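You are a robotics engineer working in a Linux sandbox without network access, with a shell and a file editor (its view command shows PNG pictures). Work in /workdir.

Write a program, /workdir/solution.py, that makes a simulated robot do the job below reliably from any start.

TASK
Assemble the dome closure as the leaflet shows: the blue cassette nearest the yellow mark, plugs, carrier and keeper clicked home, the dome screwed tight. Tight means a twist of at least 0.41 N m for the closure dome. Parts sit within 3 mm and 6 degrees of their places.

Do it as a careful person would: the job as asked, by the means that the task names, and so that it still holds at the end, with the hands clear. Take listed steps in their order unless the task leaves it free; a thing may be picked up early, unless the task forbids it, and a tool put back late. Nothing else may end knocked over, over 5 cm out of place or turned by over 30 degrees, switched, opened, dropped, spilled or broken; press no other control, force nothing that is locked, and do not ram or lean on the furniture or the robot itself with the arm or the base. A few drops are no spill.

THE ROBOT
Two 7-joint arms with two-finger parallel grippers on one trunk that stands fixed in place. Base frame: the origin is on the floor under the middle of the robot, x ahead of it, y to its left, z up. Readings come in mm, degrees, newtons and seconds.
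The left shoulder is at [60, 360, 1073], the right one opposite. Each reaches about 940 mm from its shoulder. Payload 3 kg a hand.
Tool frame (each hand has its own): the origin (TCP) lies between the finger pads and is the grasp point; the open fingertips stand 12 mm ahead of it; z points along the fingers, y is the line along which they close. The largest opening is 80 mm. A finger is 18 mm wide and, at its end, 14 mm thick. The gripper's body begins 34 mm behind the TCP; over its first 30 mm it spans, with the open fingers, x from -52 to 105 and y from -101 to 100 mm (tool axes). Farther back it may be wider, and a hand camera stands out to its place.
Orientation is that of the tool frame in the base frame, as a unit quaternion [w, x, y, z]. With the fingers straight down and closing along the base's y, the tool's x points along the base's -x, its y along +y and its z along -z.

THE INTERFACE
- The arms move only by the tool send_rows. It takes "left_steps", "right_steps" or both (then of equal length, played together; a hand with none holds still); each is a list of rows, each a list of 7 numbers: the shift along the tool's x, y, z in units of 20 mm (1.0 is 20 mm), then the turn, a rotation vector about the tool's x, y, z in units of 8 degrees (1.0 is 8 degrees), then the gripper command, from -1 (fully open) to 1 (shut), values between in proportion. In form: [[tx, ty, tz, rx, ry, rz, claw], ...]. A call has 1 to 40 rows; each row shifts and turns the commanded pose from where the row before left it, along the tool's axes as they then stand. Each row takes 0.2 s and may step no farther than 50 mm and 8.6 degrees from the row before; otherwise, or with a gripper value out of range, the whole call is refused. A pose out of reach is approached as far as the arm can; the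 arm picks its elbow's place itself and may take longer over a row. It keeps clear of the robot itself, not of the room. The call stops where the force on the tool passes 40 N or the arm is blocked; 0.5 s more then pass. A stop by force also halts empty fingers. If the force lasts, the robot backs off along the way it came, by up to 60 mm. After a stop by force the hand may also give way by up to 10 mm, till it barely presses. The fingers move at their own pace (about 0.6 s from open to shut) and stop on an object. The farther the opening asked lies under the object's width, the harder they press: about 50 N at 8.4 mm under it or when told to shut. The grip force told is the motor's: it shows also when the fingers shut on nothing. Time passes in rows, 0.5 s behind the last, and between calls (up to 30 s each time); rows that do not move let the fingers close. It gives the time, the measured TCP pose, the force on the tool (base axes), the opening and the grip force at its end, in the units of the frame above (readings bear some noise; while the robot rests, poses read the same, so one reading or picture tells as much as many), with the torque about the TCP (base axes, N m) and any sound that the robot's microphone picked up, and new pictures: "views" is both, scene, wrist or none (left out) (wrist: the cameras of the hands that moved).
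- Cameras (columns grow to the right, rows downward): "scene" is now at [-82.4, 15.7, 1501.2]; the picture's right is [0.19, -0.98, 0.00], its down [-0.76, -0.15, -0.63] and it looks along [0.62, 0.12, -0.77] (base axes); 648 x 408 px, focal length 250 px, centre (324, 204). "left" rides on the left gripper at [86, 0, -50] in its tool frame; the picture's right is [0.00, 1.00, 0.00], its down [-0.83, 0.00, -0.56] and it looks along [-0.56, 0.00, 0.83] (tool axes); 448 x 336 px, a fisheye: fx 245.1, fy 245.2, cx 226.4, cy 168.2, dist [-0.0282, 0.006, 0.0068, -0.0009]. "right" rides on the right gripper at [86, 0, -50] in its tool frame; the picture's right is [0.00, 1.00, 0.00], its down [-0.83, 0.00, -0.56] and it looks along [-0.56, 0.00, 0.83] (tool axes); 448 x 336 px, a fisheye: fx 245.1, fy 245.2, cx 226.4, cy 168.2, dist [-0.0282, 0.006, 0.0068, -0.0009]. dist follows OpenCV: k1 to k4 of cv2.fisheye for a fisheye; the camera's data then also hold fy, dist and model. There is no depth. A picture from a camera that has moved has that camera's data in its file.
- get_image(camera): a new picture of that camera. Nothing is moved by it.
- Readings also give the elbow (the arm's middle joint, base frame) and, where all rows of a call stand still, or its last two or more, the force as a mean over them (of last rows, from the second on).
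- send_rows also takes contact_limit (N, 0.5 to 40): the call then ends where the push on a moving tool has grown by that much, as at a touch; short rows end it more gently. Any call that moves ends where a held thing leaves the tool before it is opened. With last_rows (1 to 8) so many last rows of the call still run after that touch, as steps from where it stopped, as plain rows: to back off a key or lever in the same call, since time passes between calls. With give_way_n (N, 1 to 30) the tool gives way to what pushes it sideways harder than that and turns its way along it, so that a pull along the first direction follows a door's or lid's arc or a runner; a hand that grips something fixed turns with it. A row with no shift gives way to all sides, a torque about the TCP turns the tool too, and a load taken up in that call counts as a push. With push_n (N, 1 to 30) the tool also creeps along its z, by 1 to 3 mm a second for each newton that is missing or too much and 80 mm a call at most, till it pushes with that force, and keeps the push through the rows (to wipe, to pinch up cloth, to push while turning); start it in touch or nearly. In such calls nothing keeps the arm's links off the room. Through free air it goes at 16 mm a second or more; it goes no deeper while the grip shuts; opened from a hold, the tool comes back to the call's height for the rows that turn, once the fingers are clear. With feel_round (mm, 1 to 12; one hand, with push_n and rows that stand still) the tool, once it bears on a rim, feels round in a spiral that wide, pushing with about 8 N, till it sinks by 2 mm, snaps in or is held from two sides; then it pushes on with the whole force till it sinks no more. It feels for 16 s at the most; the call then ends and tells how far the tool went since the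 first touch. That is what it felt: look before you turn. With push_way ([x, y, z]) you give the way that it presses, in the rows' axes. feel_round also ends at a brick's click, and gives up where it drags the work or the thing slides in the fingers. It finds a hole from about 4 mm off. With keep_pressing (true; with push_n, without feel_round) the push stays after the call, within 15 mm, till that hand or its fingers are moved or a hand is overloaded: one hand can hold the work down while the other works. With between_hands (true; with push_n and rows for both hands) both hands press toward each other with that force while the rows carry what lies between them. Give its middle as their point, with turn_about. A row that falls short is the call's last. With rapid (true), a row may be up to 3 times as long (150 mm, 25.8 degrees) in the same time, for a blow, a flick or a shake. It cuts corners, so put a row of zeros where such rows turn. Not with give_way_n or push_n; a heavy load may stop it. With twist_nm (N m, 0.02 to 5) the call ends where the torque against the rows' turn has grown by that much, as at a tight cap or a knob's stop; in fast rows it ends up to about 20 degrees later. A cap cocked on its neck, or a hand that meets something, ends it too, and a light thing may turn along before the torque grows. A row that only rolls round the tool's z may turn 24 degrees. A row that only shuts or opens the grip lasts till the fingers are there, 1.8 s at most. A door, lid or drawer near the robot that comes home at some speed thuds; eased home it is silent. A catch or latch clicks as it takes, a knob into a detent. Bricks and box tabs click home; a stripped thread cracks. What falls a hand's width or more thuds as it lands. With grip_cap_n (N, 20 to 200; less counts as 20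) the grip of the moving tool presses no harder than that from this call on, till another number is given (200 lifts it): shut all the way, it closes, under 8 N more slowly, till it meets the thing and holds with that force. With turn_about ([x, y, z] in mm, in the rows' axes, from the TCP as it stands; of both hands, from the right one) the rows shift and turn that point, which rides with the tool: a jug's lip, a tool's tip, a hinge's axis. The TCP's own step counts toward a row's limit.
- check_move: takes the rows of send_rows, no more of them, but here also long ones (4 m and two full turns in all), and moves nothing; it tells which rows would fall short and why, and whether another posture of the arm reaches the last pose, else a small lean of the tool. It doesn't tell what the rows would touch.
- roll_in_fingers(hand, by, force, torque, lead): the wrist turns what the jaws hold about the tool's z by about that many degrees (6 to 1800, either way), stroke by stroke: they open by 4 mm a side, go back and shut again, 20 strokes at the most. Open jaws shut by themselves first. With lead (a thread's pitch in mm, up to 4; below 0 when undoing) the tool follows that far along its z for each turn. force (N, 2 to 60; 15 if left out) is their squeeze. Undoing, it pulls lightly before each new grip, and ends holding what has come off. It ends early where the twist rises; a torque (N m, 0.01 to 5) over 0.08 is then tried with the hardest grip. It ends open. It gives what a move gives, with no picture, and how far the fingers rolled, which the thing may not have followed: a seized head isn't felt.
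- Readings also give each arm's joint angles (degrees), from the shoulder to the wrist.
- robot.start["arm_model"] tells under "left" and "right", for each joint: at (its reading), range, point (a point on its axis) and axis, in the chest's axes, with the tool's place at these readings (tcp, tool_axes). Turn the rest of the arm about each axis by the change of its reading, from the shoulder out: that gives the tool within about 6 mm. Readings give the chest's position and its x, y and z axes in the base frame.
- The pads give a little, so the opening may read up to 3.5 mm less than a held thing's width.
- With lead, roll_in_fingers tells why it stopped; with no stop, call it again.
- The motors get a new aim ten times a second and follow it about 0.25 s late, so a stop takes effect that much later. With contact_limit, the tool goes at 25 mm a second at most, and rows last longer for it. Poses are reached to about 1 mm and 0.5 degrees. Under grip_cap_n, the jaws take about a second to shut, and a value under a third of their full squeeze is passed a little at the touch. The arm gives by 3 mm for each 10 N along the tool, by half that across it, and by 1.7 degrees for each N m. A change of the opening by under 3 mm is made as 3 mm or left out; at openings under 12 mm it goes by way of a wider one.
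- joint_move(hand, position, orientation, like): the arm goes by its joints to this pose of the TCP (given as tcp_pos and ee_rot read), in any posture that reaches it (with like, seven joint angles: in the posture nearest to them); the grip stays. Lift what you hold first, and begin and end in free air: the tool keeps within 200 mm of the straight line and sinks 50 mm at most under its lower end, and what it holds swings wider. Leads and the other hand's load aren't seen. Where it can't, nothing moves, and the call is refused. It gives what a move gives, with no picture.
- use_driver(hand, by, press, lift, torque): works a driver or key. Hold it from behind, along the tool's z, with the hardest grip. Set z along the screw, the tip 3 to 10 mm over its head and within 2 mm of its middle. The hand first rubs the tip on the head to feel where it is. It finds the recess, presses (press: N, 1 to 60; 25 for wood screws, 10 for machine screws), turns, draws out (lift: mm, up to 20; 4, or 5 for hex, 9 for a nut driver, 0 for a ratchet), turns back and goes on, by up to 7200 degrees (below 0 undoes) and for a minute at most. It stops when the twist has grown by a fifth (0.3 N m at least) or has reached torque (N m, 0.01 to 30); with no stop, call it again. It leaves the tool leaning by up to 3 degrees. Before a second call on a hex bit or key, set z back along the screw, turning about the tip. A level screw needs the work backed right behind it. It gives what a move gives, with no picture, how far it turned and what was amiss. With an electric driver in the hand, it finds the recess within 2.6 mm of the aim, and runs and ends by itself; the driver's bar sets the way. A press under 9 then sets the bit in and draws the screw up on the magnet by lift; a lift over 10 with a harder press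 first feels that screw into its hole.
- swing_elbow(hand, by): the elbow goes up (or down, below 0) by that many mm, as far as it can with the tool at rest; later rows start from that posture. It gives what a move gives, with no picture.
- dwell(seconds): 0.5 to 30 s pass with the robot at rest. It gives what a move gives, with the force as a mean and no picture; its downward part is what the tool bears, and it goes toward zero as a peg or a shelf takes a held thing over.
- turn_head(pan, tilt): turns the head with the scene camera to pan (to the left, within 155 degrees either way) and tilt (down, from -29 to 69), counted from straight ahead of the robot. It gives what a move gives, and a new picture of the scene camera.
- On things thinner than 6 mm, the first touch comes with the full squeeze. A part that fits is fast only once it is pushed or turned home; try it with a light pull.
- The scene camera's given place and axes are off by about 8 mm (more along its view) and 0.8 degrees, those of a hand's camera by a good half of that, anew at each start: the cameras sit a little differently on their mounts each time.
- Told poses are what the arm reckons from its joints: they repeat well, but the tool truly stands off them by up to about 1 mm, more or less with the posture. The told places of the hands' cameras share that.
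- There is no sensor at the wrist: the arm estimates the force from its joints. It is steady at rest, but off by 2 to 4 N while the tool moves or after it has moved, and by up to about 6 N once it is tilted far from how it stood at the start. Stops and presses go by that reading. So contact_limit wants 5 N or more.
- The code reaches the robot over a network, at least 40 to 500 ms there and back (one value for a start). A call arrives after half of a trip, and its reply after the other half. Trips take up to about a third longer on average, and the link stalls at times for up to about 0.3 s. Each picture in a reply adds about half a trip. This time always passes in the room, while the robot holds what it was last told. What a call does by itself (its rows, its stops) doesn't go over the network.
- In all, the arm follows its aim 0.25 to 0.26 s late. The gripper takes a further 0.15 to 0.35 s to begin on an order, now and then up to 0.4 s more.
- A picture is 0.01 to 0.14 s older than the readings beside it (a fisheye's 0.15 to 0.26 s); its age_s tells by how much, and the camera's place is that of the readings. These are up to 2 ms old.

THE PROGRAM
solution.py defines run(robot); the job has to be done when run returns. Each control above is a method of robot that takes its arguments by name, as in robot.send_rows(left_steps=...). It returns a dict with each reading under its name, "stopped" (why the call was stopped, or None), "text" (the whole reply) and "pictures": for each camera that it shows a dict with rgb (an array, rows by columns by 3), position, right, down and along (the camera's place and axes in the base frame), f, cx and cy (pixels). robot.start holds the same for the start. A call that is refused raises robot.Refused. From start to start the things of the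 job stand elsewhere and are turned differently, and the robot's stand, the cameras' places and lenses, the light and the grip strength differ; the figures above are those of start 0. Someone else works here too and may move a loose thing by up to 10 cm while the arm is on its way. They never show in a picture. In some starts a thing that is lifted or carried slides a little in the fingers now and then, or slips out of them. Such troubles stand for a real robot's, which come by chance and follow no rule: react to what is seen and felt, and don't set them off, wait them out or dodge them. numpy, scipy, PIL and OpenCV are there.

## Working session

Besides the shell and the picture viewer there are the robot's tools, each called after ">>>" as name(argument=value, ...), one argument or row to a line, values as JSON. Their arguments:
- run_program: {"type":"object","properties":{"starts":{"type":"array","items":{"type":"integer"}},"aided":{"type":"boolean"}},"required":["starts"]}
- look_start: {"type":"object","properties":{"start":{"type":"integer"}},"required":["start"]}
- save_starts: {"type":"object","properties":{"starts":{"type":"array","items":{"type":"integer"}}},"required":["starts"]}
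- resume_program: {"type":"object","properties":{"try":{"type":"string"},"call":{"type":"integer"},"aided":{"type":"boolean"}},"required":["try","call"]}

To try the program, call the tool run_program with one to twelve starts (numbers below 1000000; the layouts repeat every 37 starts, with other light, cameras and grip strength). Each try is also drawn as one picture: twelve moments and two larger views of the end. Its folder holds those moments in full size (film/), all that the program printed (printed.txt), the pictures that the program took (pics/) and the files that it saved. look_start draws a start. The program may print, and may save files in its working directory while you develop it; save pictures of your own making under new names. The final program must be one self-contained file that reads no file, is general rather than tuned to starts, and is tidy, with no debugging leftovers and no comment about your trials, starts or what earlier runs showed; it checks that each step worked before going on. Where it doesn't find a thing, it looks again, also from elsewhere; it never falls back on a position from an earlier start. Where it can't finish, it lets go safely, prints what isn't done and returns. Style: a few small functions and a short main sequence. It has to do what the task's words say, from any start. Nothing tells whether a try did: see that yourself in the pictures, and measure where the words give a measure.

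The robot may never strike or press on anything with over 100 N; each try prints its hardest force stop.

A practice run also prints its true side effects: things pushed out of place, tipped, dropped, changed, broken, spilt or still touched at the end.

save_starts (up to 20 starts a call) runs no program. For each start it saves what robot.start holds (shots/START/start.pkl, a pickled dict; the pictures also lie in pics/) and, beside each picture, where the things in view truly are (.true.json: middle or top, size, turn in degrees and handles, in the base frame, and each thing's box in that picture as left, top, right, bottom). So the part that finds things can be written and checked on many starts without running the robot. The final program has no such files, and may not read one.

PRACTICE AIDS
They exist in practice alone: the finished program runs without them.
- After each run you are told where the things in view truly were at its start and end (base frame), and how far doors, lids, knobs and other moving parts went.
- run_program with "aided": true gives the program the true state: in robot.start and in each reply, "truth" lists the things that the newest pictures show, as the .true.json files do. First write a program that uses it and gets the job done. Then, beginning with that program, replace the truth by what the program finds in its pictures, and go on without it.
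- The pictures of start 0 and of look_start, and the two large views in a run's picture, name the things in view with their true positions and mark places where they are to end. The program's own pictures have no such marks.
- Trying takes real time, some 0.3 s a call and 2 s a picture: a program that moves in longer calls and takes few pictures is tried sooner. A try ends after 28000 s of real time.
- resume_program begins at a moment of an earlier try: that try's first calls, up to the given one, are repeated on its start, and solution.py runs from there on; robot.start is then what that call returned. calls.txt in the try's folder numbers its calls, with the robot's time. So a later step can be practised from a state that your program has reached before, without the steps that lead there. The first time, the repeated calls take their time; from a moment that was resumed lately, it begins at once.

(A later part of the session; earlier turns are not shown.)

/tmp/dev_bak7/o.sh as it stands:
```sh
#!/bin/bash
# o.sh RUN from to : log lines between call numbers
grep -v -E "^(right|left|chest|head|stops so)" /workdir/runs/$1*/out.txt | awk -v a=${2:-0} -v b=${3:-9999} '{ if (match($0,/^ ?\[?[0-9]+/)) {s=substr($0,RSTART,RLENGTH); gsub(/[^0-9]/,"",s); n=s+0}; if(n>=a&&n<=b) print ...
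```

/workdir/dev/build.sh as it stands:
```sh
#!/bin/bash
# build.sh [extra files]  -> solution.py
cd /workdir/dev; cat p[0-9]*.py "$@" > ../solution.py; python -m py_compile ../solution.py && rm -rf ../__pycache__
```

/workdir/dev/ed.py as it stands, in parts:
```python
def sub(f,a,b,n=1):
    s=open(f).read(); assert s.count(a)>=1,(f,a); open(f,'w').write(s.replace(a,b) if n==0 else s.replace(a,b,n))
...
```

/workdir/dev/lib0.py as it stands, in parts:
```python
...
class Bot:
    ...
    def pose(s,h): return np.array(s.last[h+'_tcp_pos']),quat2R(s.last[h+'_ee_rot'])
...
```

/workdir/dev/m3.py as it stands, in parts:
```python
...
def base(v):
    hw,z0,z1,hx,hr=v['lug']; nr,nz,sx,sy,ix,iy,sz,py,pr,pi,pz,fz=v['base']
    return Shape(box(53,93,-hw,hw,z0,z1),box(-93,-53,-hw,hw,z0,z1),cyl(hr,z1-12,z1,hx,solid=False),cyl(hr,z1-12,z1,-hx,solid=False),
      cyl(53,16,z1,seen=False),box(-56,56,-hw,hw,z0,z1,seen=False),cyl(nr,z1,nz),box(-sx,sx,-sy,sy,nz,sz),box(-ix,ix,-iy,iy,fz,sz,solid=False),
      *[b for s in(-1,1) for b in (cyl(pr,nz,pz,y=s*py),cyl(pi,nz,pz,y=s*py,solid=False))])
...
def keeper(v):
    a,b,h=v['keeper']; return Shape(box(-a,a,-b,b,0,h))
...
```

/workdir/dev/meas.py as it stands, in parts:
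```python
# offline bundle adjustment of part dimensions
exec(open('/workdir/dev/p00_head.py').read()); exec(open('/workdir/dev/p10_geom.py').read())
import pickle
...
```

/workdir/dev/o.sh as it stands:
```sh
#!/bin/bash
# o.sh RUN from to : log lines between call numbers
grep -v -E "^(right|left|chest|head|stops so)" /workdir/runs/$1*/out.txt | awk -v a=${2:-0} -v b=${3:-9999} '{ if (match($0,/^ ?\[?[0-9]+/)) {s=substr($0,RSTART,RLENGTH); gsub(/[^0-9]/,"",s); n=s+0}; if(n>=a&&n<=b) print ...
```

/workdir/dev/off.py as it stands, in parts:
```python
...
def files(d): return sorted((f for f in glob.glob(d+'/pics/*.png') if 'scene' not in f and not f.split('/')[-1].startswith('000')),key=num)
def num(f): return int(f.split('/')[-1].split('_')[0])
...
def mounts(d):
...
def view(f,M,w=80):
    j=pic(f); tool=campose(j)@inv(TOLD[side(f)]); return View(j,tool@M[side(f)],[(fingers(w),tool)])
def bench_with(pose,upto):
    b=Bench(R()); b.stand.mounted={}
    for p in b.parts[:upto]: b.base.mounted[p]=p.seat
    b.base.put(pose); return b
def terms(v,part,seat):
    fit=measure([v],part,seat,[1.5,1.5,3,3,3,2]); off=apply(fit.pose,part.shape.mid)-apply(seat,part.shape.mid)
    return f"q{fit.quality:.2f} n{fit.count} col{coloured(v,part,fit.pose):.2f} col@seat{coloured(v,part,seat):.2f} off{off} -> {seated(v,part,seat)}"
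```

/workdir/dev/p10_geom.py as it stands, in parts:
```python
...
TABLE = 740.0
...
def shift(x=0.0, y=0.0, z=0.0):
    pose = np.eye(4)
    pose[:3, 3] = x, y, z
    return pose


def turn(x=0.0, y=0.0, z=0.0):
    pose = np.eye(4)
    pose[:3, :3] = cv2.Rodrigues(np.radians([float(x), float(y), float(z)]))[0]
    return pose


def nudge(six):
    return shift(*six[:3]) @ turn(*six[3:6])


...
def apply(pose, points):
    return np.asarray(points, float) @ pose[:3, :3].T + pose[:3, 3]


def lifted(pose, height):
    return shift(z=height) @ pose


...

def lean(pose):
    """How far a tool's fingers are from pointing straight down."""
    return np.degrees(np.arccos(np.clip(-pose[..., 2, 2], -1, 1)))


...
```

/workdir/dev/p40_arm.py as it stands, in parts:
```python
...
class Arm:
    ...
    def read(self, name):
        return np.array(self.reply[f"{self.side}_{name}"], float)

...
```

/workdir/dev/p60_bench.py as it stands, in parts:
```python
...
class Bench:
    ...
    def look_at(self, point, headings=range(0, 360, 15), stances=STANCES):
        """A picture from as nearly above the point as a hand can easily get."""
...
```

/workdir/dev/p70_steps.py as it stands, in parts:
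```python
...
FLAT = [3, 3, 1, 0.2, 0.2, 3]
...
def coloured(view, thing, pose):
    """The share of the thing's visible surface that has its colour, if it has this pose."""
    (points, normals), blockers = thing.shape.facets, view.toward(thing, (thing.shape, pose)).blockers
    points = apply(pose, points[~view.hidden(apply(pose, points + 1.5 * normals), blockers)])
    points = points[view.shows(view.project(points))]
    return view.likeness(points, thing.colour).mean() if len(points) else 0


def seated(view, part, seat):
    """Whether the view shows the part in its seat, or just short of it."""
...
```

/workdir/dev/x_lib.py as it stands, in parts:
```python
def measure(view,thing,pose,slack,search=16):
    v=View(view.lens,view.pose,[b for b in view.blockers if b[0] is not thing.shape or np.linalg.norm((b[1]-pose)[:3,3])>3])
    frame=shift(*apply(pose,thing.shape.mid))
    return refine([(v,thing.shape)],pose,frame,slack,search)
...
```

View /tmp/sheet19.png

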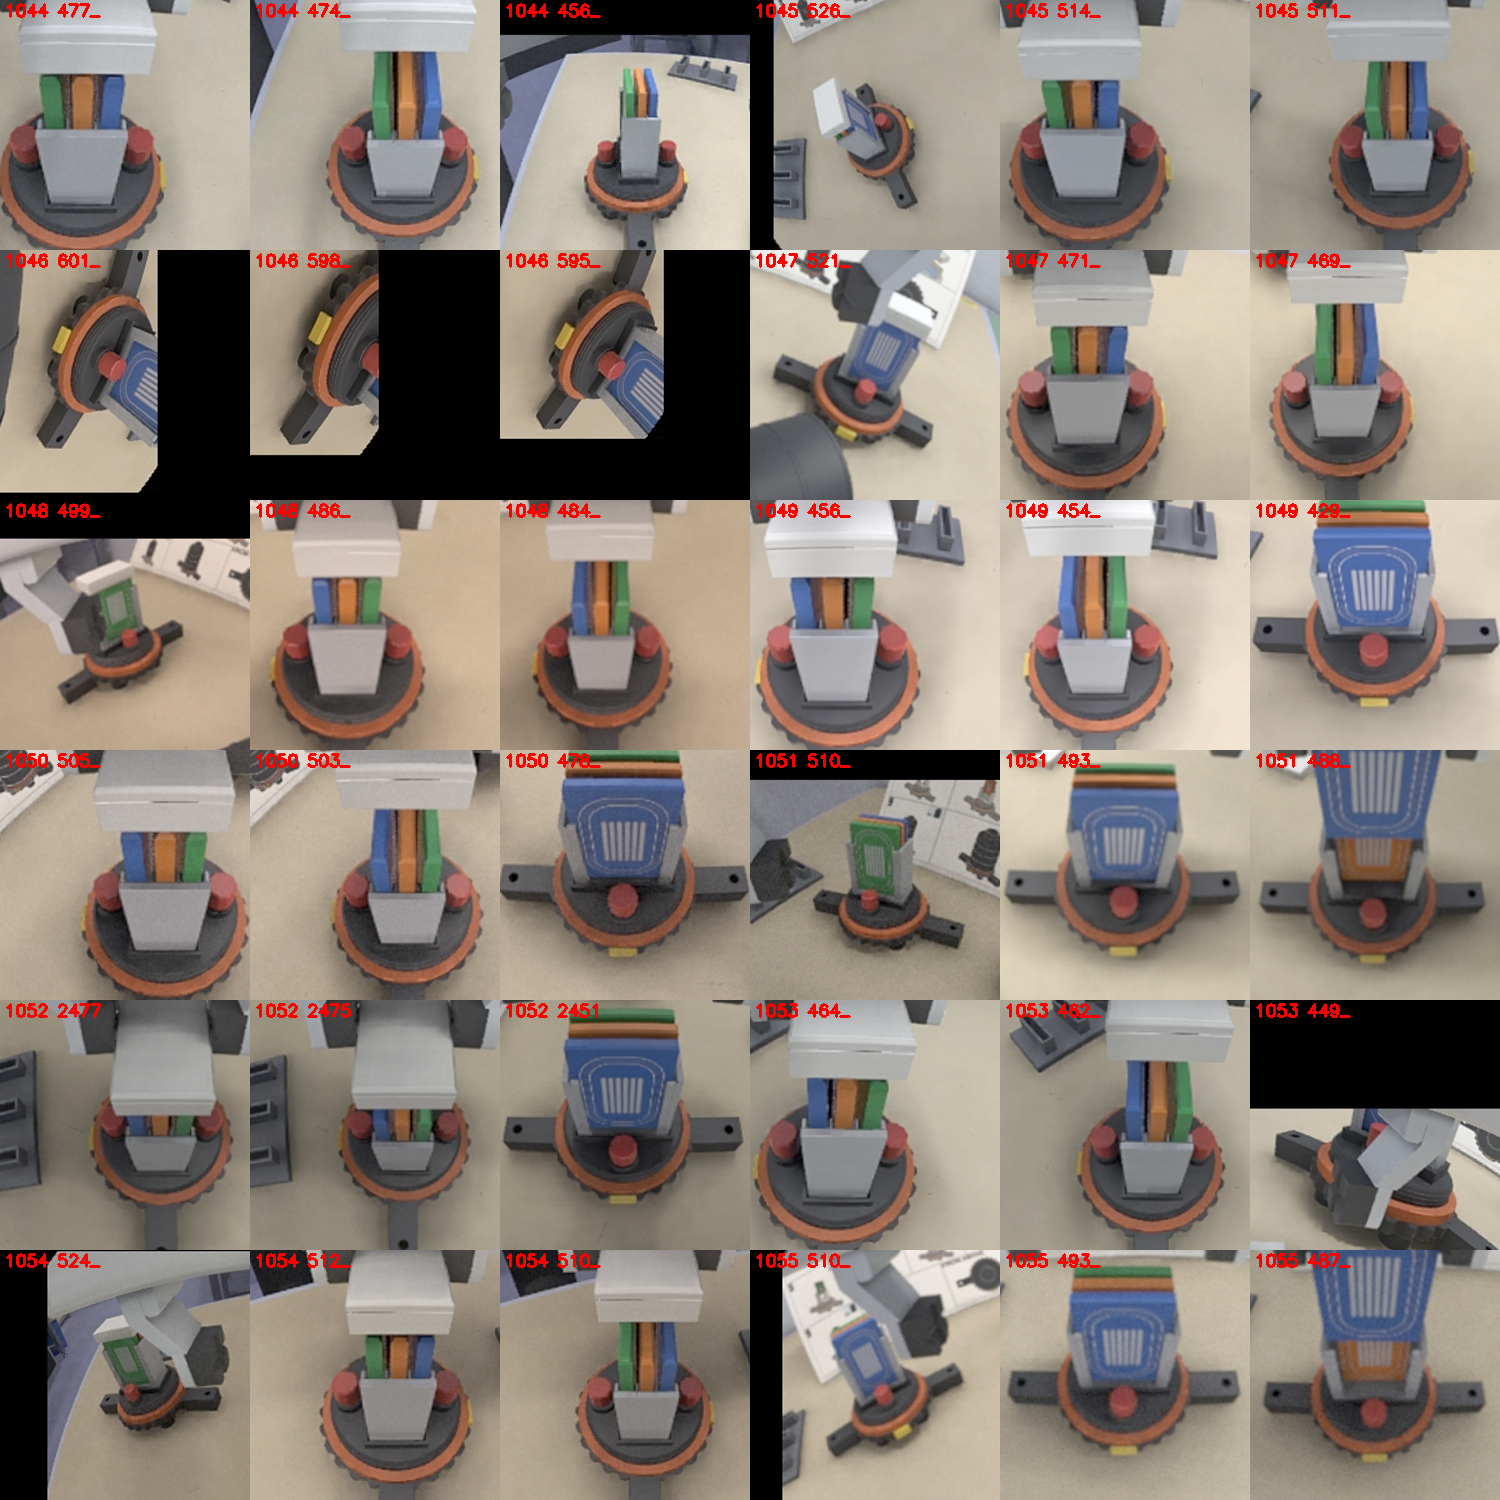

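View /tmp/sheet10.png

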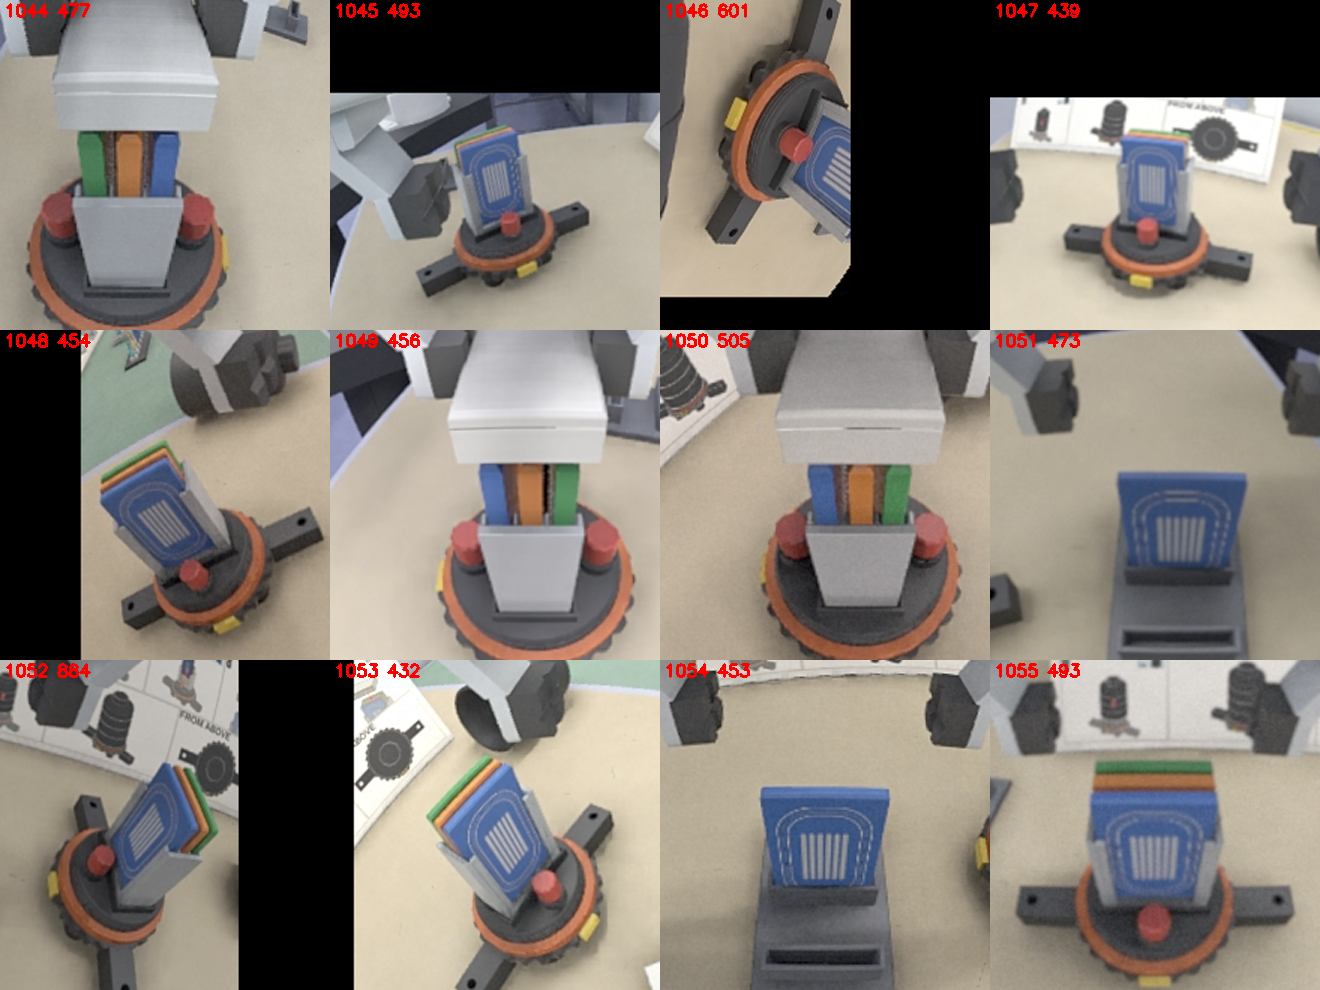

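```bash
cd /workdir/dev; export OMP_NUM_THREADS=1 OPENBLAS_NUM_THREADS=1; grep -n "^def seated" -A10 p70_steps.py; cat > o2.py <<'E'
exec(open('off.py').read())
from collections import Counter
B={1044:(696,-9,138),1045:(589,64,64),1046:(589,157,29),1047:(676,60,-44),1048:(677,-1,-136),1049:(568,50,-27),1050:(708,138,164),1051:(763,75,141),1052:(542,72,-171),1053:(648,24,-100),1054:(578,95,162),1055:(543,-271,-74)}
def new(view,part,seat):
    for search in (16,0):
        fit=measure([view],part,seat,[1.5,1.5,3,3,3,2],search=search)
        if coloured(view,part,fit.pose)>0.35:
            off=apply(fit.pose,part.shape.mid)-apply(seat,part.shape.mid)
            return bool(fit.quality>0.33 and np.hypot(*off[:2])<3 and off[2]<(8 if part.kind.press else 4))
    return False
rng=np.random.default_rng(0); C=Counter()
for s in list(B)[int(sys.argv[1])::2]:
    d=f'/workdir/runs/063_start{s}'; M=mounts(d); x,y,a=B[s]; P=shift(x,y,TABLE)@turn(z=a)
    for f in files(d):
        j=json.load(open(f[:-4]+'.json')); p=np.array(j['position'])
        if num(f)<250 or (s==1052 and num(f)>900) or np.hypot(*(p[:2]-[x,y]))>125 or not (964<p[2]<972 or 987<p[2]<994): continue
        v=view(f,M,60 if p[2]<975 else 80); b=bench_with(P,4)
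        fit=measure([v],b.base,P,FLAT); fit=measure([v],b.base,fit.pose,FLAT)
        if fit.quality<0.4 or fit.count<150: continue
        n=0
        for k in range(3):
            b=bench_with(fit.pose,4+k); c=b.cassettes[k]
            if coloured(v,c,fit.pose@c.seat)>0.45: n=k+1
            else: break
        b=bench_with(fit.pose,7)
        if n==3 and coloured(v,b.keeper,fit.pose@b.keeper.seat)>0.4: continue
        for t in range(6):
            Q=fit.pose@nudge(rng.normal(size=6)*[.6,.6,.4,.1,.1,.4])
            for tag,k,dz in (('there',n-1,0),('8 high',n-1,-8),('12 high',n-1,-12),('absent',n,0)):
                if not 0<=k<3: continue
                b=bench_with(Q,4+k); c=b.cassettes[k]; seat=lifted(Q@c.seat,dz)
                o,w=bool(seated(v,c,seat)),new(v,c,seat); C[tag,'n']+=1; C[tag,'old']+=o; C[tag,'new']+=w
                if o!=w and tag!='there' or tag=='there' and not w: print(s,num(f),tag,c.name,o,w,terms(v,c,seat))
print(sorted(C.items()))
E
(python o2.py 0 > /tmp/o2a.txt 2>&1 & python o2.py 1 > /tmp/o2b.txt 2>&1; wait); grep -v "mount q" /tmp/o2a.txt | tail -25;  grep -v "mount q" /tmp/o2b.txt | tail -25
```

```text
43:def seated(view, part, seat):
44-    """Whether the view shows the part in its seat, or just short of it."""
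45-    fit = measure([view], part, seat, [1.5, 1.5, 3, 3, 3, 2])
46-    note(part.name, 'seated', fit, seat); note('   colour', round(coloured(view, part, fit.pose), 2))
47-    off = apply(fit.pose, part.shape.mid) - apply(seat, part.shape.mid)
48-    return fit.quality > 0.33 and coloured(view, part, fit.pose) > 0.35 and \
49-        np.hypot(*off[:2]) < 3 and off[2] < (8 if part.kind.press else 4)
50-
51-
52-def reach_for(bench, way, thing):
53-    """Brings the open fingers round the thing, checking on the way that it stays; returns the grip's pose."""
1044 474 12 high orange cassette False True q0.32 n36 col0.31 col@seat0.46 off[-1.58 -2.38 -0.36] -> False
1044 474 8 high orange cassette False True q0.15 n33 col0.28 col@seat0.42 off[-1.75 -2.07  0.05] -> False
1044 474 12 high orange cassette False True q0.29 n35 col0.23 col@seat0.43 off[-1.98 -2.34  0.14] -> False
1044 474 8 high orange cassette False True q0.24 n33 col0.21 col@seat0.33 off[-1.93 -2.02  0.53] -> False
1044 474 8 high orange cassette False True q0.20 n41 col0.23 col@seat0.33 off[-1.66 -2.26 -0.22] -> False
1046 497 8 high blue cassette False True q0.99 n21 col0.02 col@seat0.12 off[-0.18  0.35 -1.21] -> False
1048 484 there green cassette False False q0.45 n80 col0.29 col@seat0.37 off[-0.2   0.54  1.48] -> False
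1048 484 8 high green cassette False True q0.36 n64 col0.20 col@seat0.35 off[-1.87  1.9   0.25] -> False
1048 484 8 high green cassette False True q0.30 n66 col0.24 col@seat0.49 off[-1.81  2.1   1.3 ] -> False
1048 484 12 high green cassette False True q0.37 n60 col0.20 col@seat0.52 off[-2.    2.11  0.53] -> False
1048 484 8 high green cassette False True q0.27 n66 col0.22 col@seat0.49 off[-1.84  2.21  1.32] -> False
1048 484 12 high green cassette False True q0.38 n58 col0.19 col@seat0.50 off[-2.21  2.05 -0.1 ] -> False
1048 484 8 high green cassette False True q0.27 n64 col0.23 col@seat0.52 off[-1.93  2.16  0.9 ] -> False
1048 484 12 high green cassette False True q0.41 n58 col0.19 col@seat0.55 off[-2.21  2.12  0.04] -> False
1052 530 8 high blue cassette False True q0.98 n21 col0.02 col@seat0.33 off[ 0.07 -0.43 -1.31] -> False
1052 530 8 high blue cassette False True q0.98 n21 col0.02 col@seat0.40 off[ 0.09 -0.58 -1.76] -> False
1052 530 8 high blue cassette False True q0.98 n21 col0.02 col@seat0.41 off[ 0.09 -0.56 -1.68] -> False
1052 530 8 high blue cassette False True q0.98 n21 col0.02 col@seat0.39 off[ 0.08 -0.52 -1.58] -> False
1052 530 8 high blue cassette False True q0.98 n21 col0.02 col@seat0.40 off[ 0.09 -0.56 -1.68] -> False
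1052 535 8 high blue cassette False True q0.91 n29 col0.02 col@seat0.66 off[-0.53 -1.37 -2.1 ] -> False
1052 535 12 high blue cassette False True q0.94 n27 col0.02 col@seat0.48 off[-0.72 -0.91 -1.15] -> False
1052 535 8 high blue cassette False True q0.92 n29 col0.02 col@seat0.62 off[-0.82 -1.38 -1.96] -> False
1052 535 12 high blue cassette False True q0.95 n27 col0.02 col@seat0.45 off[-1.03 -0.92 -0.96] -> False
1052 535 12 high blue cassette False True q0.96 n21 col0.02 col@seat0.50 off[ 0.13 -0.82 -1.54] -> False
[(('12 high', 'n'), 72), (('12 high', 'new'), 32), (('12 high', 'old'), 24), (('8 high', 'n'), 72), (('8 high', 'new'), 44), (('8 high', 'old'), 29), (('absent', 'n'), 192), (('absent', 'new'), 22), (('absent', 'old'), 22), (('there', 'n'), 72), (('there', 'new'), 71), (('there', 'old'), 68)]
1047 469 12 high green cassette False True q0.45 n60 col0.33 col@seat0.77 off[-2.42 -2.55  1.1 ] -> False
1047 469 absent orange cassette False True q0.09 n57 col0.30 col@seat0.52 off[ 1.27  1.54 -0.78] -> False
1047 469 12 high green cassette False True q0.44 n59 col0.33 col@seat0.80 off[-2.42 -2.32  0.65] -> False
1047 469 there green cassette False False q0.30 n80 col0.42 col@seat0.64 off[-2.04 -1.84  0.53] -> False
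1047 469 there green cassette False False q0.29 n80 col0.42 col@seat0.56 off[-1.94 -1.8   0.62] -> False
1047 469 12 high green cassette False True q0.44 n59 col0.33 col@seat0.79 off[-2.51 -2.36  0.61] -> False
[(('12 high', 'n'), 42), (('12 high', 'new'), 22), (('12 high', 'old'), 19), (('8 high', 'n'), 42), (('8 high', 'new'), 20), (('8 high', 'old'), 20), (('absent', 'n'), 126), (('absent', 'new'), 6), (('absent', 'old'), 5), (('there', 'n'), 42), (('there', 'new'), 40), (('there', 'old'), 38)]
```

```bash
cd /workdir/dev; export OMP_NUM_THREADS=1 OPENBLAS_NUM_THREADS=1; cat > o3.py <<'E'
exec(open('off.py').read())
from collections import Counter
exec(open('o2.py').read().split('\n')[2])
rng=np.random.default_rng(0); C=Counter()
for s in list(B)[int(sys.argv[1])::2]:
    d=f'/workdir/runs/063_start{s}'; M=mounts(d); x,y,a=B[s]; P=shift(x,y,TABLE)@turn(z=a); last=None
    for f in files(d):
        j=json.load(open(f[:-4]+'.json')); p=np.array(j['position']); q,last=last,p
        if num(f)<250 or np.hypot(*(p[:2]-[x,y]))>135: continue
        after=960<p[2]<976 and 6<q[2]-p[2]<16 and np.hypot(*(p-q)[:2])<6
        look=s==1052 and 987<p[2]<994 and 530<num(f)<2430
        if not(after or look): continue
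        v=view(f,M,60 if after else 80); b=bench_with(P,4)
        fit=measure([v],b.base,P,FLAT); fit=measure([v],b.base,fit.pose,FLAT)
        if fit.quality<0.35 or fit.count<150: continue
        n=3 if look else 0
        for k in range(0 if look else 3):
            b=bench_with(fit.pose,4+k); c=b.cassettes[k]
            if coloured(v,c,fit.pose@c.seat)>0.3: n=k+1
        if not n: continue
        al=fit.pose[:3,:3].T@v.pose[:3,2]; h=np.degrees(np.arctan2(al[1],al[0])); sd='mark' if 40<h<140 else 'far' if -140<h<-40 else 'end'
        for t in range(5):
            Q=fit.pose@nudge(rng.normal(size=6)*[.8,.8,.5,.1,.1,.5])
            for tag,k,dz in (('there',n-1,0),('high',n-1,-8),('high',n-1,-12),('absent',n,0)):
                if k>2: continue
                b=bench_with(Q,4+k); c=b.cassettes[k]
                C[sd,tag,'n']+=1; C[sd,tag,'ok']+=bool(seated(v,c,lifted(Q@c.seat,dz)))
pickle.dump(C,open(f'/tmp/o3_{sys.argv[1]}.pkl','wb'))
E
(python o3.py 0 & python o3.py 1; wait) | grep -v "mount q"; python - <<'E'
import pickle
C=pickle.load(open('/tmp/o3_0.pkl','rb'))+pickle.load(open('/tmp/o3_1.pkl','rb'))
for sd in ('mark','end','far'): print(sd,{t:f"{C[sd,t,'ok']}/{C[sd,t,'n']} accepted" for t in ('there','high','absent')})
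E
grep -n "^def advance" -A17 p70_steps.py; grep -n "arctan2(base.pose" p60_bench.py
```

```text
mark {'there': '154/155 accepted', 'high': '115/310 accepted', 'absent': '0/90 accepted'}
end {'there': '5/5 accepted', 'high': '10/10 accepted', 'absent': '0/0 accepted'}
far {'there': '53/60 accepted', 'high': '37/120 accepted', 'absent': '0/20 accepted'}
328:def advance(bench, part):
329-    """Looks at a part and does what it needs next; returns whether it is home."""
330-    seat, sought = bench.base.pose @ part.seat, bench.stand if part in bench.stand.mounted else part
331-    views = bench.look_at(sought.middle)
332-    home = np.linalg.norm((part.pose - seat)[:2, 3]) < 10 and any(seated(view, part, seat) for view in views)
333-    if home and part.kind.press:
334-        home = bench.arms[0].clicked or press_on(bench, part, seat)
335-    if not home:
336-        bench.search(sought, views)
337-        home = carry(bench, part, lifted(seat, part.kind.drop))
338-    if home:
339-        bench.base.mounted[part], part.pose = part.seat, bench.base.pose @ part.seat
340-    return home
341-
342-
343-def clear_hands(bench):
344-    """Sets down whatever is held, from well above since it may have swung in the fingers, and draws the hands back."""
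345-    for arm in sorted(bench.arms, key=lambda arm: -arm.pose[2, 3]):
128:        heading = np.degrees(np.arctan2(base.pose[1, 0], base.pose[0, 0]))
```

```bash
cd /workdir/dev; export OMP_NUM_THREADS=1 OPENBLAS_NUM_THREADS=1; python - <<'E'
from ed import *
sub('p70_steps.py','''    views = bench.look_at(sought.middle)
    home = np.linalg.norm((part.pose - seat)[:2, 3]) < 10 and any(seated(view, part, seat) for view in views)
''','''    placed = np.linalg.norm((part.pose - seat)[:2, 3]) < 10
    from_mark = yaw_of(seat) + np.arange(45, 136, 15)  # from there, no other cassette hides the newest one
    views = bench.look_at(part.middle, from_mark) if placed and part in bench.cassettes else []
    views = views or bench.look_at(sought.middle)
    home = placed and any(seated(view, part, seat) for view in views)
''')
sub('p60_bench.py','''        heading = np.degrees(np.arctan2(base.pose[1, 0], base.pose[0, 0]))
''','''        heading = yaw_of(base.pose)
''')
sub('p10_geom.py','''def lean(pose):''','''def yaw_of(pose):
    return np.degrees(np.arctan2(pose[1, 0], pose[0, 0]))


def lean(pose):''')
E
cat > x_force.py <<'E'

# dev only: the first check of a cassette fails, so that the second look is needed
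_set_in=set_in
def set_in(bench,arm):
    part=arm.load; home=_set_in(bench,arm)
    return home and part not in bench.cassettes
E
./build.sh x_truth.py x_log.py x_r2.py x_force.py x5.py
```

```text
(no output)
```

>>> resume_program(
  try="059_start1062",
  call=924,
  aided=true,
)

```text
start 1062: the program ran to its end; ended at 2153 s after 167 calls; force stops 0; side effects: none; picture: runs/064_start1062/film.png
truly, at the start (base frame, mm): closure base middle [520.0, 73.0, 766.0], turned -30.0 degrees; blue splice cassette middle [532.0, 230.0, 788.0], turned -81.0 degrees; orange splice cassette middle [573.0, 236.0, 788.0], turned -81.0 degrees; green splice cassette middle [490.0, 223.0, 788.0], turned -81.0 degrees; sealing ring middle [444.0, -159.0, 744.0], turned -81.0 degrees; port plug middle [412.0, 313.0, 748.0], turned -116.0 degrees; port plug middle [429.0, 263.0, 748.0], turned 44.0 degrees; cassette carrier middle [513.0, 328.0, 755.0], turned 96.0 degrees; cassette keeper middle [705.0, -2.0, 747.0], turned 0.0 degrees; closure dome middle [650.0, -171.0, 787.0], turned -100.0 degrees; slotted stand middle [532.0, 230.0, 753.0], turned -81.0 degrees; leaflet middle [880.0, 50.0, 873.0], turned -96.0 degrees
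truly, at the end (base frame, mm): closure base middle [523.0, 74.0, 766.0], turned -30.0 degrees; blue splice cassette middle [518.0, 66.0, 834.0], turned 150.0 degrees; orange splice cassette middle [522.0, 74.0, 834.0], turned -30.0 degrees; green splice cassette middle [527.0, 82.0, 834.0], turned 150.0 degrees; sealing ring middle [523.0, 74.0, 768.0], turned -57.0 degrees; port plug middle [508.0, 49.0, 795.0], turned 44.0 degrees; cassette carrier middle [523.0, 74.0, 818.0], turned -30.0 degrees; cassette keeper middle [705.0, -2.0, 747.0], turned 0.0 degrees; closure dome middle [650.0, -171.0, 787.0], turned -100.0 degrees; slotted stand middle [532.0, 230.0, 753.0], turned -81.0 degrees; leaflet middle [880.0, 50.0, 873.0], turned -96.0 degrees
The closure part done
```

```bash
cd /workdir/dev; export OMP_NUM_THREADS=1 OPENBLAS_NUM_THREADS=1; ./o.sh 064_start1062 0 2000 150 | grep -E "seated|colour|PLAN|again"; python final.py; cd ..; cp solution.py final_v4.py; diff final_v3.py final_v4.py; mkdir -p bak15; cp dev/p[0-9]*.py bak15/; grep -n -E "note\(|say\(|truth|pickle|open\(" solution.py
```

```text
 43 PLAN orange cassette right [2] 4.2 [490. -80. 740. 0. 0. 180.]
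 83 PLAN orange cassette left [1] 0.7 direct
 119 orange cassette seated q0.91 n48 [-0.4 -0.3 -1.1 0.5 -0.2 0.1] E[-0. -0. -2.]
 119 colour 0.34
 127 orange cassette seated q0.83 n73 [-0.4 0.3 -1.3 -0. 0.5 0.2] E[-0. -0. -2.]
 127 colour 0.62
 133 PLAN blue cassette left [1] 0.8 direct
 159 blue cassette seated q0.85 n50 [-0. 0.1 -1.3 -0.1 0.4 -0.1] E[-0. 0. -2.]
 159 colour 0.95
 167 blue cassette seated q0.78 n106 [-1.9 -3.1 -1.3 -3.1 0.2 0.1] E[-1. -1. -2.]
 167 colour 0.74
undefined set()
unused {'_', 'run'}
long refine 27
unused in sheet_guesses {'thing'}
unused in outline {'eye'}
1711 lines, longest 125 0 over 125
62a63,66
> def yaw_of(pose):
>     return np.degrees(np.arctan2(pose[1, 0], pose[0, 0]))
> 
> 
1197c1201
<         heading = np.degrees(np.arctan2(base.pose[1, 0], base.pose[0, 0]))
---
>         heading = yaw_of(base.pose)
1530,1531c1534,1538
<     views = bench.look_at(sought.middle)
<     home = np.linalg.norm((part.pose - seat)[:2, 3]) < 10 and any(seated(view, part, seat) for view in views)
---
>     placed = np.linalg.norm((part.pose - seat)[:2, 3]) < 10
>     from_mark = yaw_of(seat) + np.arange(45, 136, 15)  # from there, no other cassette hides the newest one
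>     views = bench.look_at(part.middle, from_mark) if placed and part in bench.cassettes else []
>     views = views or bench.look_at(sought.middle)
>     home = placed and any(seated(view, part, seat) for view in views)
```

>>> run_program(
  starts=[1093,1094,1095,1096,1097,1098,1099,1100,1101,1102,1103,1104],
)

```text
start 1093: the program ran to its end; ended at 923 s after 588 calls; force stops 0; side effects: none; picture: runs/065_start1093/film.png
truly, at the start (base frame, mm): closure base middle [641.0, 44.0, 766.0], turned 32.0 degrees; blue splice cassette middle [662.0, 215.0, 788.0], turned -87.0 degrees; orange splice cassette middle [704.0, 218.0, 788.0], turned -87.0 degrees; green splice cassette middle [620.0, 213.0, 788.0], turned -87.0 degrees; sealing ring middle [522.0, -267.0, 744.0], turned -28.0 degrees; port plug middle [568.0, -90.0, 748.0], turned 71.0 degrees; port plug middle [556.0, 242.0, 748.0], turned 90.0 degrees; cassette carrier middle [443.0, 126.0, 755.0], turned 146.0 degrees; cassette keeper middle [437.0, -78.0, 747.0], turned -26.0 degrees; closure dome middle [689.0, -166.0, 787.0], turned -152.0 degrees; slotted stand middle [662.0, 215.0, 753.0], turned -87.0 degrees; leaflet middle [925.0, -24.0, 873.0], turned -95.0 degrees
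truly, at the end (base frame, mm): closure base middle [641.0, 45.0, 766.0], turned 34.0 degrees; sealing ring middle [642.0, 46.0, 768.0], turned 15.0 degrees; closure dome middle [641.0, 45.0, 844.0], turned 6.0 degrees
first plug: the first plug isn't where it was; trying again
dome: the dome has slipped out of the fingers; trying again
The closure is assembled and its dome is tight.

start 1094: the program ran to its end; ended at 827 s after 525 calls; force stops 1, the hardest at 42 N; side effects: none; picture: runs/065_start1094/film.png
truly, at the start (base frame, mm): closure base middle [577.0, 5.0, 766.0], turned -90.0 degrees; blue splice cassette middle [614.0, 191.0, 788.0], turned -111.0 degrees; orange splice cassette middle [653.0, 177.0, 788.0], turned -111.0 degrees; green splice cassette middle [575.0, 206.0, 788.0], turned -111.0 degrees; sealing ring middle [550.0, -191.0, 744.0], turned 31.0 degrees; port plug middle [384.0, 148.0, 748.0], turned 106.0 degrees; port plug middle [465.0, 183.0, 748.0], turned 96.0 degrees; cassette carrier middle [699.0, -41.0, 755.0], turned -66.0 degrees; cassette keeper middle [410.0, 66.0, 747.0], turned 120.0 degrees; closure dome middle [707.0, -228.0, 787.0], turned 3.0 degrees; slotted stand middle [614.0, 191.0, 753.0], turned -111.0 degrees; leaflet middle [862.0, 22.0, 873.0], turned -90.0 degrees
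truly, at the end (base frame, mm): closure base middle [578.0, 5.0, 766.0], turned -91.0 degrees; sealing ring middle [578.0, 5.0, 768.0], turned 105.0 degrees; closure dome middle [578.0, 5.0, 844.0], turned -41.0 degrees
The closure is assembled and its dome is tight.

start 1095: the program ran to its end; ended at 1311 s after 656 calls; force stops 1, the hardest at 41 N; side effects: none; picture: runs/065_start1095/film.png
truly, at the start (base frame, mm): closure base middle [549.0, 68.0, 766.0], turned 5.0 degrees; blue splice cassette middle [535.0, 217.0, 788.0], turned -62.0 degrees; orange splice cassette middle [572.0, 236.0, 788.0], turned -62.0 degrees; green splice cassette middle [498.0, 197.0, 788.0], turned -62.0 degrees; sealing ring middle [400.0, -188.0, 744.0], turned 71.0 degrees; port plug middle [370.0, 22.0, 748.0], turned -79.0 degrees; port plug middle [613.0, -228.0, 748.0], turned 108.0 degrees; cassette carrier middle [407.0, 189.0, 755.0], turned 96.0 degrees; cassette keeper middle [309.0, 58.0, 747.0], turned 49.0 degrees; closure dome middle [590.0, -96.0, 787.0], turned -13.0 degrees; slotted stand middle [535.0, 217.0, 753.0], turned -62.0 degrees; leaflet middle [812.0, 71.0, 873.0], turned -105.0 degrees
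truly, at the end (base frame, mm): closure base middle [549.0, 68.0, 766.0], turned 5.0 degrees; sealing ring middle [548.0, 68.0, 768.0], turned -180.0 degrees; closure dome middle [549.0, 68.0, 844.0], turned -64.0 degrees
second plug: the second plug has slipped out of the fingers; trying again
The closure is assembled and its dome is tight.

start 1096: the program ran to its end; ended at 1091 s after 637 calls; force stops 0; side effects: none; picture: runs/065_start1096/film.png
truly, at the start (base frame, mm): closure base middle [594.0, 64.0, 766.0], turned -133.0 degrees; blue splice cassette middle [535.0, 227.0, 788.0], turned -73.0 degrees; orange splice cassette middle [575.0, 239.0, 788.0], turned -73.0 degrees; green splice cassette middle [494.0, 214.0, 788.0], turned -73.0 degrees; sealing ring middle [725.0, -190.0, 744.0], turned -137.0 degrees; port plug middle [674.0, 24.0, 748.0], turned -112.0 degrees; port plug middle [749.0, 85.0, 748.0], turned 124.0 degrees; cassette carrier middle [429.0, 128.0, 755.0], turned 158.0 degrees; cassette keeper middle [427.0, -12.0, 747.0], turned -59.0 degrees; closure dome middle [810.0, -40.0, 787.0], turned 34.0 degrees; slotted stand middle [535.0, 227.0, 753.0], turned -73.0 degrees; leaflet middle [819.0, 285.0, 873.0], turned -42.0 degrees
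truly, at the end (base frame, mm): closure base middle [509.0, -1.0, 766.0], turned 180.0 degrees; sealing ring middle [509.0, -2.0, 768.0], turned 146.0 degrees; closure dome middle [509.0, -1.0, 844.0], turned -71.0 degrees
carrier: the carrier isn't where it was; trying again
The closure is assembled and its dome is tight.

start 1097: the program ran to its end; ended at 1094 s after 656 calls; force stops 1, the hardest at 41 N; side effects: none; picture: runs/065_start1097/film.png
truly, at the start (base frame, mm): closure base middle [676.0, 169.0, 766.0], turned 28.0 degrees; blue splice cassette middle [542.0, 252.0, 788.0], turned -61.0 degrees; orange splice cassette middle [579.0, 272.0, 788.0], turned -61.0 degrees; green splice cassette middle [505.0, 232.0, 788.0], turned -61.0 degrees; sealing ring middle [786.0, -134.0, 744.0], turned 38.0 degrees; port plug middle [697.0, 41.0, 748.0], turned -119.0 degrees; port plug middle [748.0, -30.0, 748.0], turned 46.0 degrees; cassette carrier middle [572.0, -52.0, 755.0], turned 52.0 degrees; cassette keeper middle [774.0, 81.0, 747.0], turned 65.0 degrees; closure dome middle [893.0, -17.0, 787.0], turned -126.0 degrees; slotted stand middle [542.0, 252.0, 753.0], turned -61.0 degrees
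truly, at the end (base frame, mm): closure base middle [675.0, 168.0, 766.0], turned 29.0 degrees; sealing ring middle [676.0, 168.0, 768.0], turned 61.0 degrees; closure dome middle [675.0, 168.0, 844.0], turned 75.0 degrees
keeper: the keeper isn't held as it should be; trying again
The closure is assembled and its dome is tight.

start 1098: the program ran to its end; ended at 1251 s after 700 calls; force stops 1, the hardest at 40 N; side effects: none; picture: runs/065_start1098/film.png
truly, at the start (base frame, mm): closure base middle [679.0, 17.0, 766.0], turned -48.0 degrees; blue splice cassette middle [616.0, 191.0, 788.0], turned -62.0 degrees; orange splice cassette middle [653.0, 211.0, 788.0], turned -62.0 degrees; green splice cassette middle [579.0, 171.0, 788.0], turned -62.0 degrees; sealing ring middle [542.0, -60.0, 744.0], turned -150.0 degrees; port plug middle [782.0, -195.0, 748.0], turned -161.0 degrees; port plug middle [835.0, 61.0, 748.0], turned -161.0 degrees; cassette carrier middle [469.0, 30.0, 755.0], turned -37.0 degrees; cassette keeper middle [706.0, -185.0, 747.0], turned -117.0 degrees; closure dome middle [876.0, -74.0, 812.0], turned -44.0 degrees; slotted stand middle [616.0, 191.0, 753.0], turned -62.0 degrees
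truly, at the end (base frame, mm): closure base middle [534.0, -18.0, 766.0], turned -89.0 degrees; sealing ring middle [535.0, -18.0, 768.0], turned -153.0 degrees; closure dome middle [534.0, -18.0, 844.0], turned -26.0 degrees
orange cassette: the orange cassette doesn't go in; trying again
The closure is assembled and its dome is tight.

start 1099: the program ran to its end; ended at 892 s after 546 calls; force stops 0; side effects: none; picture: runs/065_start1099/film.png
truly, at the start (base frame, mm): closure base middle [520.0, 73.0, 766.0], turned -30.0 degrees; blue splice cassette middle [532.0, 230.0, 788.0], turned -81.0 degrees; orange splice cassette middle [573.0, 236.0, 788.0], turned -81.0 degrees; green splice cassette middle [490.0, 223.0, 788.0], turned -81.0 degrees; sealing ring middle [444.0, -159.0, 744.0], turned -81.0 degrees; port plug middle [412.0, 313.0, 748.0], turned -116.0 degrees; port plug middle [429.0, 263.0, 748.0], turned 44.0 degrees; cassette carrier middle [513.0, 328.0, 755.0], turned 96.0 degrees; cassette keeper middle [705.0, -2.0, 747.0], turned 0.0 degrees; closure dome middle [650.0, -171.0, 787.0], turned -100.0 degrees; slotted stand middle [532.0, 230.0, 753.0], turned -81.0 degrees; leaflet middle [880.0, 50.0, 873.0], turned -96.0 degrees
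truly, at the end (base frame, mm): closure base middle [525.0, 73.0, 766.0], turned -33.0 degrees; sealing ring middle [524.0, 73.0, 768.0], turned -69.0 degrees; closure dome middle [525.0, 73.0, 844.0], turned -42.0 degrees
The closure is assembled and its dome is tight.

start 1100: the program ran to its end; ended at 855 s after 515 calls; force stops 1, the hardest at 42 N; side effects: none; picture: runs/065_start1100/film.png
truly, at the start (base frame, mm): closure base middle [586.0, 55.0, 766.0], turned -21.0 degrees; blue splice cassette middle [668.0, 219.0, 788.0], turned -85.0 degrees; orange splice cassette middle [710.0, 222.0, 788.0], turned -85.0 degrees; green splice cassette middle [626.0, 215.0, 788.0], turned -85.0 degrees; sealing ring middle [554.0, -182.0, 744.0], turned 23.0 degrees; port plug middle [735.0, -6.0, 748.0], turned 2.0 degrees; port plug middle [740.0, 33.0, 748.0], turned 122.0 degrees; cassette carrier middle [411.0, -34.0, 755.0], turned -97.0 degrees; cassette keeper middle [400.0, -149.0, 747.0], turned -48.0 degrees; closure dome middle [712.0, -194.0, 787.0], turned -1.0 degrees; slotted stand middle [668.0, 219.0, 753.0], turned -85.0 degrees
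truly, at the end (base frame, mm): closure base middle [588.0, 54.0, 766.0], turned -22.0 degrees; sealing ring middle [588.0, 55.0, 768.0], turned 24.0 degrees; closure dome middle [588.0, 54.0, 844.0], turned -62.0 degrees
The closure is assembled and its dome is tight.

start 1101: the program ran to its end; ended at 1162 s after 571 calls; force stops 0; side effects: none; picture: runs/065_start1101/film.png
truly, at the start (base frame, mm): closure base middle [596.0, 96.0, 766.0], turned 134.0 degrees; blue splice cassette middle [461.0, 227.0, 788.0], turned -35.0 degrees; orange splice cassette middle [485.0, 262.0, 788.0], turned -35.0 degrees; green splice cassette middle [437.0, 193.0, 788.0], turned -35.0 degrees; sealing ring middle [608.0, -111.0, 744.0], turned 51.0 degrees; port plug middle [332.0, 81.0, 748.0], turned 111.0 degrees; port plug middle [697.0, -58.0, 748.0], turned -107.0 degrees; cassette carrier middle [515.0, -25.0, 755.0], turned -145.0 degrees; cassette keeper middle [454.0, 74.0, 747.0], turned -178.0 degrees; closure dome middle [788.0, 12.0, 787.0], turned 132.0 degrees; leaflet middle [723.0, 371.0, 873.0], turned -41.0 degrees; slotted stand middle [461.0, 227.0, 753.0], turned -35.0 degrees
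truly, at the end (base frame, mm): closure base middle [598.0, 97.0, 766.0], turned 135.0 degrees; sealing ring middle [597.0, 96.0, 768.0], turned 96.0 degrees; closure dome middle [598.0, 97.0, 844.0], turned 63.0 degrees
first plug: the first plug isn't where it was; trying again
The closure is assembled and its dome is tight.

start 1102: the program ran to its end; ended at 2340 s after 1511 calls; force stops 0; side effects: none; picture: runs/065_start1102/film.png
truly, at the start (base frame, mm): closure base middle [560.0, -4.0, 766.0], turned 178.0 degrees; blue splice cassette middle [617.0, 134.0, 788.0], turned -119.0 degrees; orange splice cassette middle [654.0, 114.0, 788.0], turned -119.0 degrees; green splice cassette middle [580.0, 154.0, 788.0], turned -119.0 degrees; sealing ring middle [541.0, -211.0, 744.0], turned 22.0 degrees; port plug middle [509.0, 114.0, 748.0], turned -11.0 degrees; port plug middle [727.0, 49.0, 748.0], turned 153.0 degrees; cassette carrier middle [565.0, 295.0, 755.0], turned 85.0 degrees; cassette keeper middle [470.0, 253.0, 747.0], turned -173.0 degrees; closure dome middle [753.0, -64.0, 787.0], turned 122.0 degrees; slotted stand middle [617.0, 134.0, 753.0], turned -119.0 degrees
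truly, at the end (base frame, mm): closure base middle [560.0, -4.0, 766.0], turned 178.0 degrees; blue splice cassette middle [617.0, 134.0, 788.0], turned -119.0 degrees; orange splice cassette middle [654.0, 114.0, 788.0], turned -119.0 degrees; green splice cassette middle [580.0, 154.0, 788.0], turned -119.0 degrees; sealing ring middle [561.0, -5.0, 768.0], turned 123.0 degrees; port plug middle [509.0, 114.0, 748.0], turned -11.0 degrees; cassette carrier middle [565.0, 295.0, 755.0], turned 85.0 degrees; cassette keeper middle [470.0, 253.0, 747.0], turned -173.0 degrees; closure dome middle [748.0, -71.0, 786.0], turned 121.0 degrees
ring: the ring has slipped out of the fingers; trying again
first plug: the first plug isn't where it was; trying again
first plug: the dome has slipped out of the fingers; trying again
first plug: the dome isn't where it was; trying again
first plug: the dome isn't where it was; trying again
first plug: the dome isn't where it was; trying again
first plug: the dome isn't held as it should be; trying again
first plug: the dome isn't where it was; trying again
first plug: the dome isn't where it was; trying again
first plug: the dome isn't where it was; trying again
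first plug: the dome isn't where it was; trying again
first plug: the dome isn't where it was; trying again
first plug: the dome isn't held as it should be; trying again
first plug: the dome isn't where it was; trying again
first plug: the dome isn't where it was; trying again
first plug: the dome isn't where it was; trying again
first plug: the dome isn't where it was; trying again
first plug: the dome isn't where it was; trying again
first plug: the dome isn't where it was; trying again
first plug: the dome isn't where it was; trying again
first plug: the dome isn't where it was; trying again
first plug: the dome isn't where it was; trying again
first plug: the dome isn't where it was; trying again
first plug: the dome isn't where it was; trying again
first plug: the dome isn't where it was; trying again
Stopped: the first plug keeps failing. Not done: the first plug isn't set in, the second plug isn't set in, the carrier isn't set in, the green cassette isn't set in, the orange cassette isn't set in, the blue cassette isn't set in, the keeper isn't set in, the dome isn't set in, the dome isn't screwed tight.

start 1103: the program ran to its end; ended at 1095 s after 601 calls; force stops 0; side effects: none; picture: runs/065_start1103/film.png
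truly, at the start (base frame, mm): closure base middle [566.0, 105.0, 766.0], turned 134.0 degrees; blue splice cassette middle [449.0, 251.0, 788.0], turned -66.0 degrees; orange splice cassette middle [488.0, 268.0, 788.0], turned -66.0 degrees; green splice cassette middle [411.0, 234.0, 788.0], turned -66.0 degrees; sealing ring middle [610.0, -129.0, 744.0], turned -109.0 degrees; port plug middle [694.0, 164.0, 748.0], turned -30.0 degrees; port plug middle [327.0, 135.0, 748.0], turned 130.0 degrees; cassette carrier middle [616.0, 205.0, 755.0], turned 48.0 degrees; cassette keeper middle [406.0, 87.0, 747.0], turned -176.0 degrees; closure dome middle [765.0, 36.0, 787.0], turned -19.0 degrees; slotted stand middle [449.0, 251.0, 753.0], turned -66.0 degrees
truly, at the end (base frame, mm): closure base middle [567.0, 104.0, 766.0], turned 133.0 degrees; sealing ring middle [567.0, 104.0, 768.0], turned -21.0 degrees; closure dome middle [567.0, 104.0, 844.0], turned 63.0 degrees
first plug: the first plug isn't where it was; trying again
The closure is assembled and its dome is tight.

start 1104: the program ran to its end; ended at 1117 s after 656 calls; force stops 0; side effects: none; picture: runs/065_start1104/film.png
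truly, at the start (base frame, mm): closure base middle [615.0, 119.0, 766.0], turned 66.0 degrees; blue splice cassette middle [459.0, 219.0, 788.0], turned -61.0 degrees; orange splice cassette middle [496.0, 239.0, 788.0], turned -61.0 degrees; green splice cassette middle [422.0, 198.0, 788.0], turned -61.0 degrees; sealing ring middle [615.0, -122.0, 744.0], turned 164.0 degrees; port plug middle [512.0, 348.0, 748.0], turned -3.0 degrees; port plug middle [550.0, 305.0, 748.0], turned 148.0 degrees; cassette carrier middle [377.0, 77.0, 755.0], turned -154.0 degrees; cassette keeper middle [481.0, -8.0, 747.0], turned 160.0 degrees; closure dome middle [820.0, -75.0, 787.0], turned -68.0 degrees; leaflet middle [743.0, 335.0, 873.0], turned -44.0 degrees; slotted stand middle [459.0, 219.0, 753.0], turned -61.0 degrees
truly, at the end (base frame, mm): closure base middle [617.0, 118.0, 766.0], turned 65.0 degrees; sealing ring middle [617.0, 117.0, 768.0], turned 170.0 degrees; closure dome middle [617.0, 118.0, 844.0], turned -81.0 degrees
carrier: the carrier isn't where it was; trying again
The closure is assembled and its dome is tight.
```

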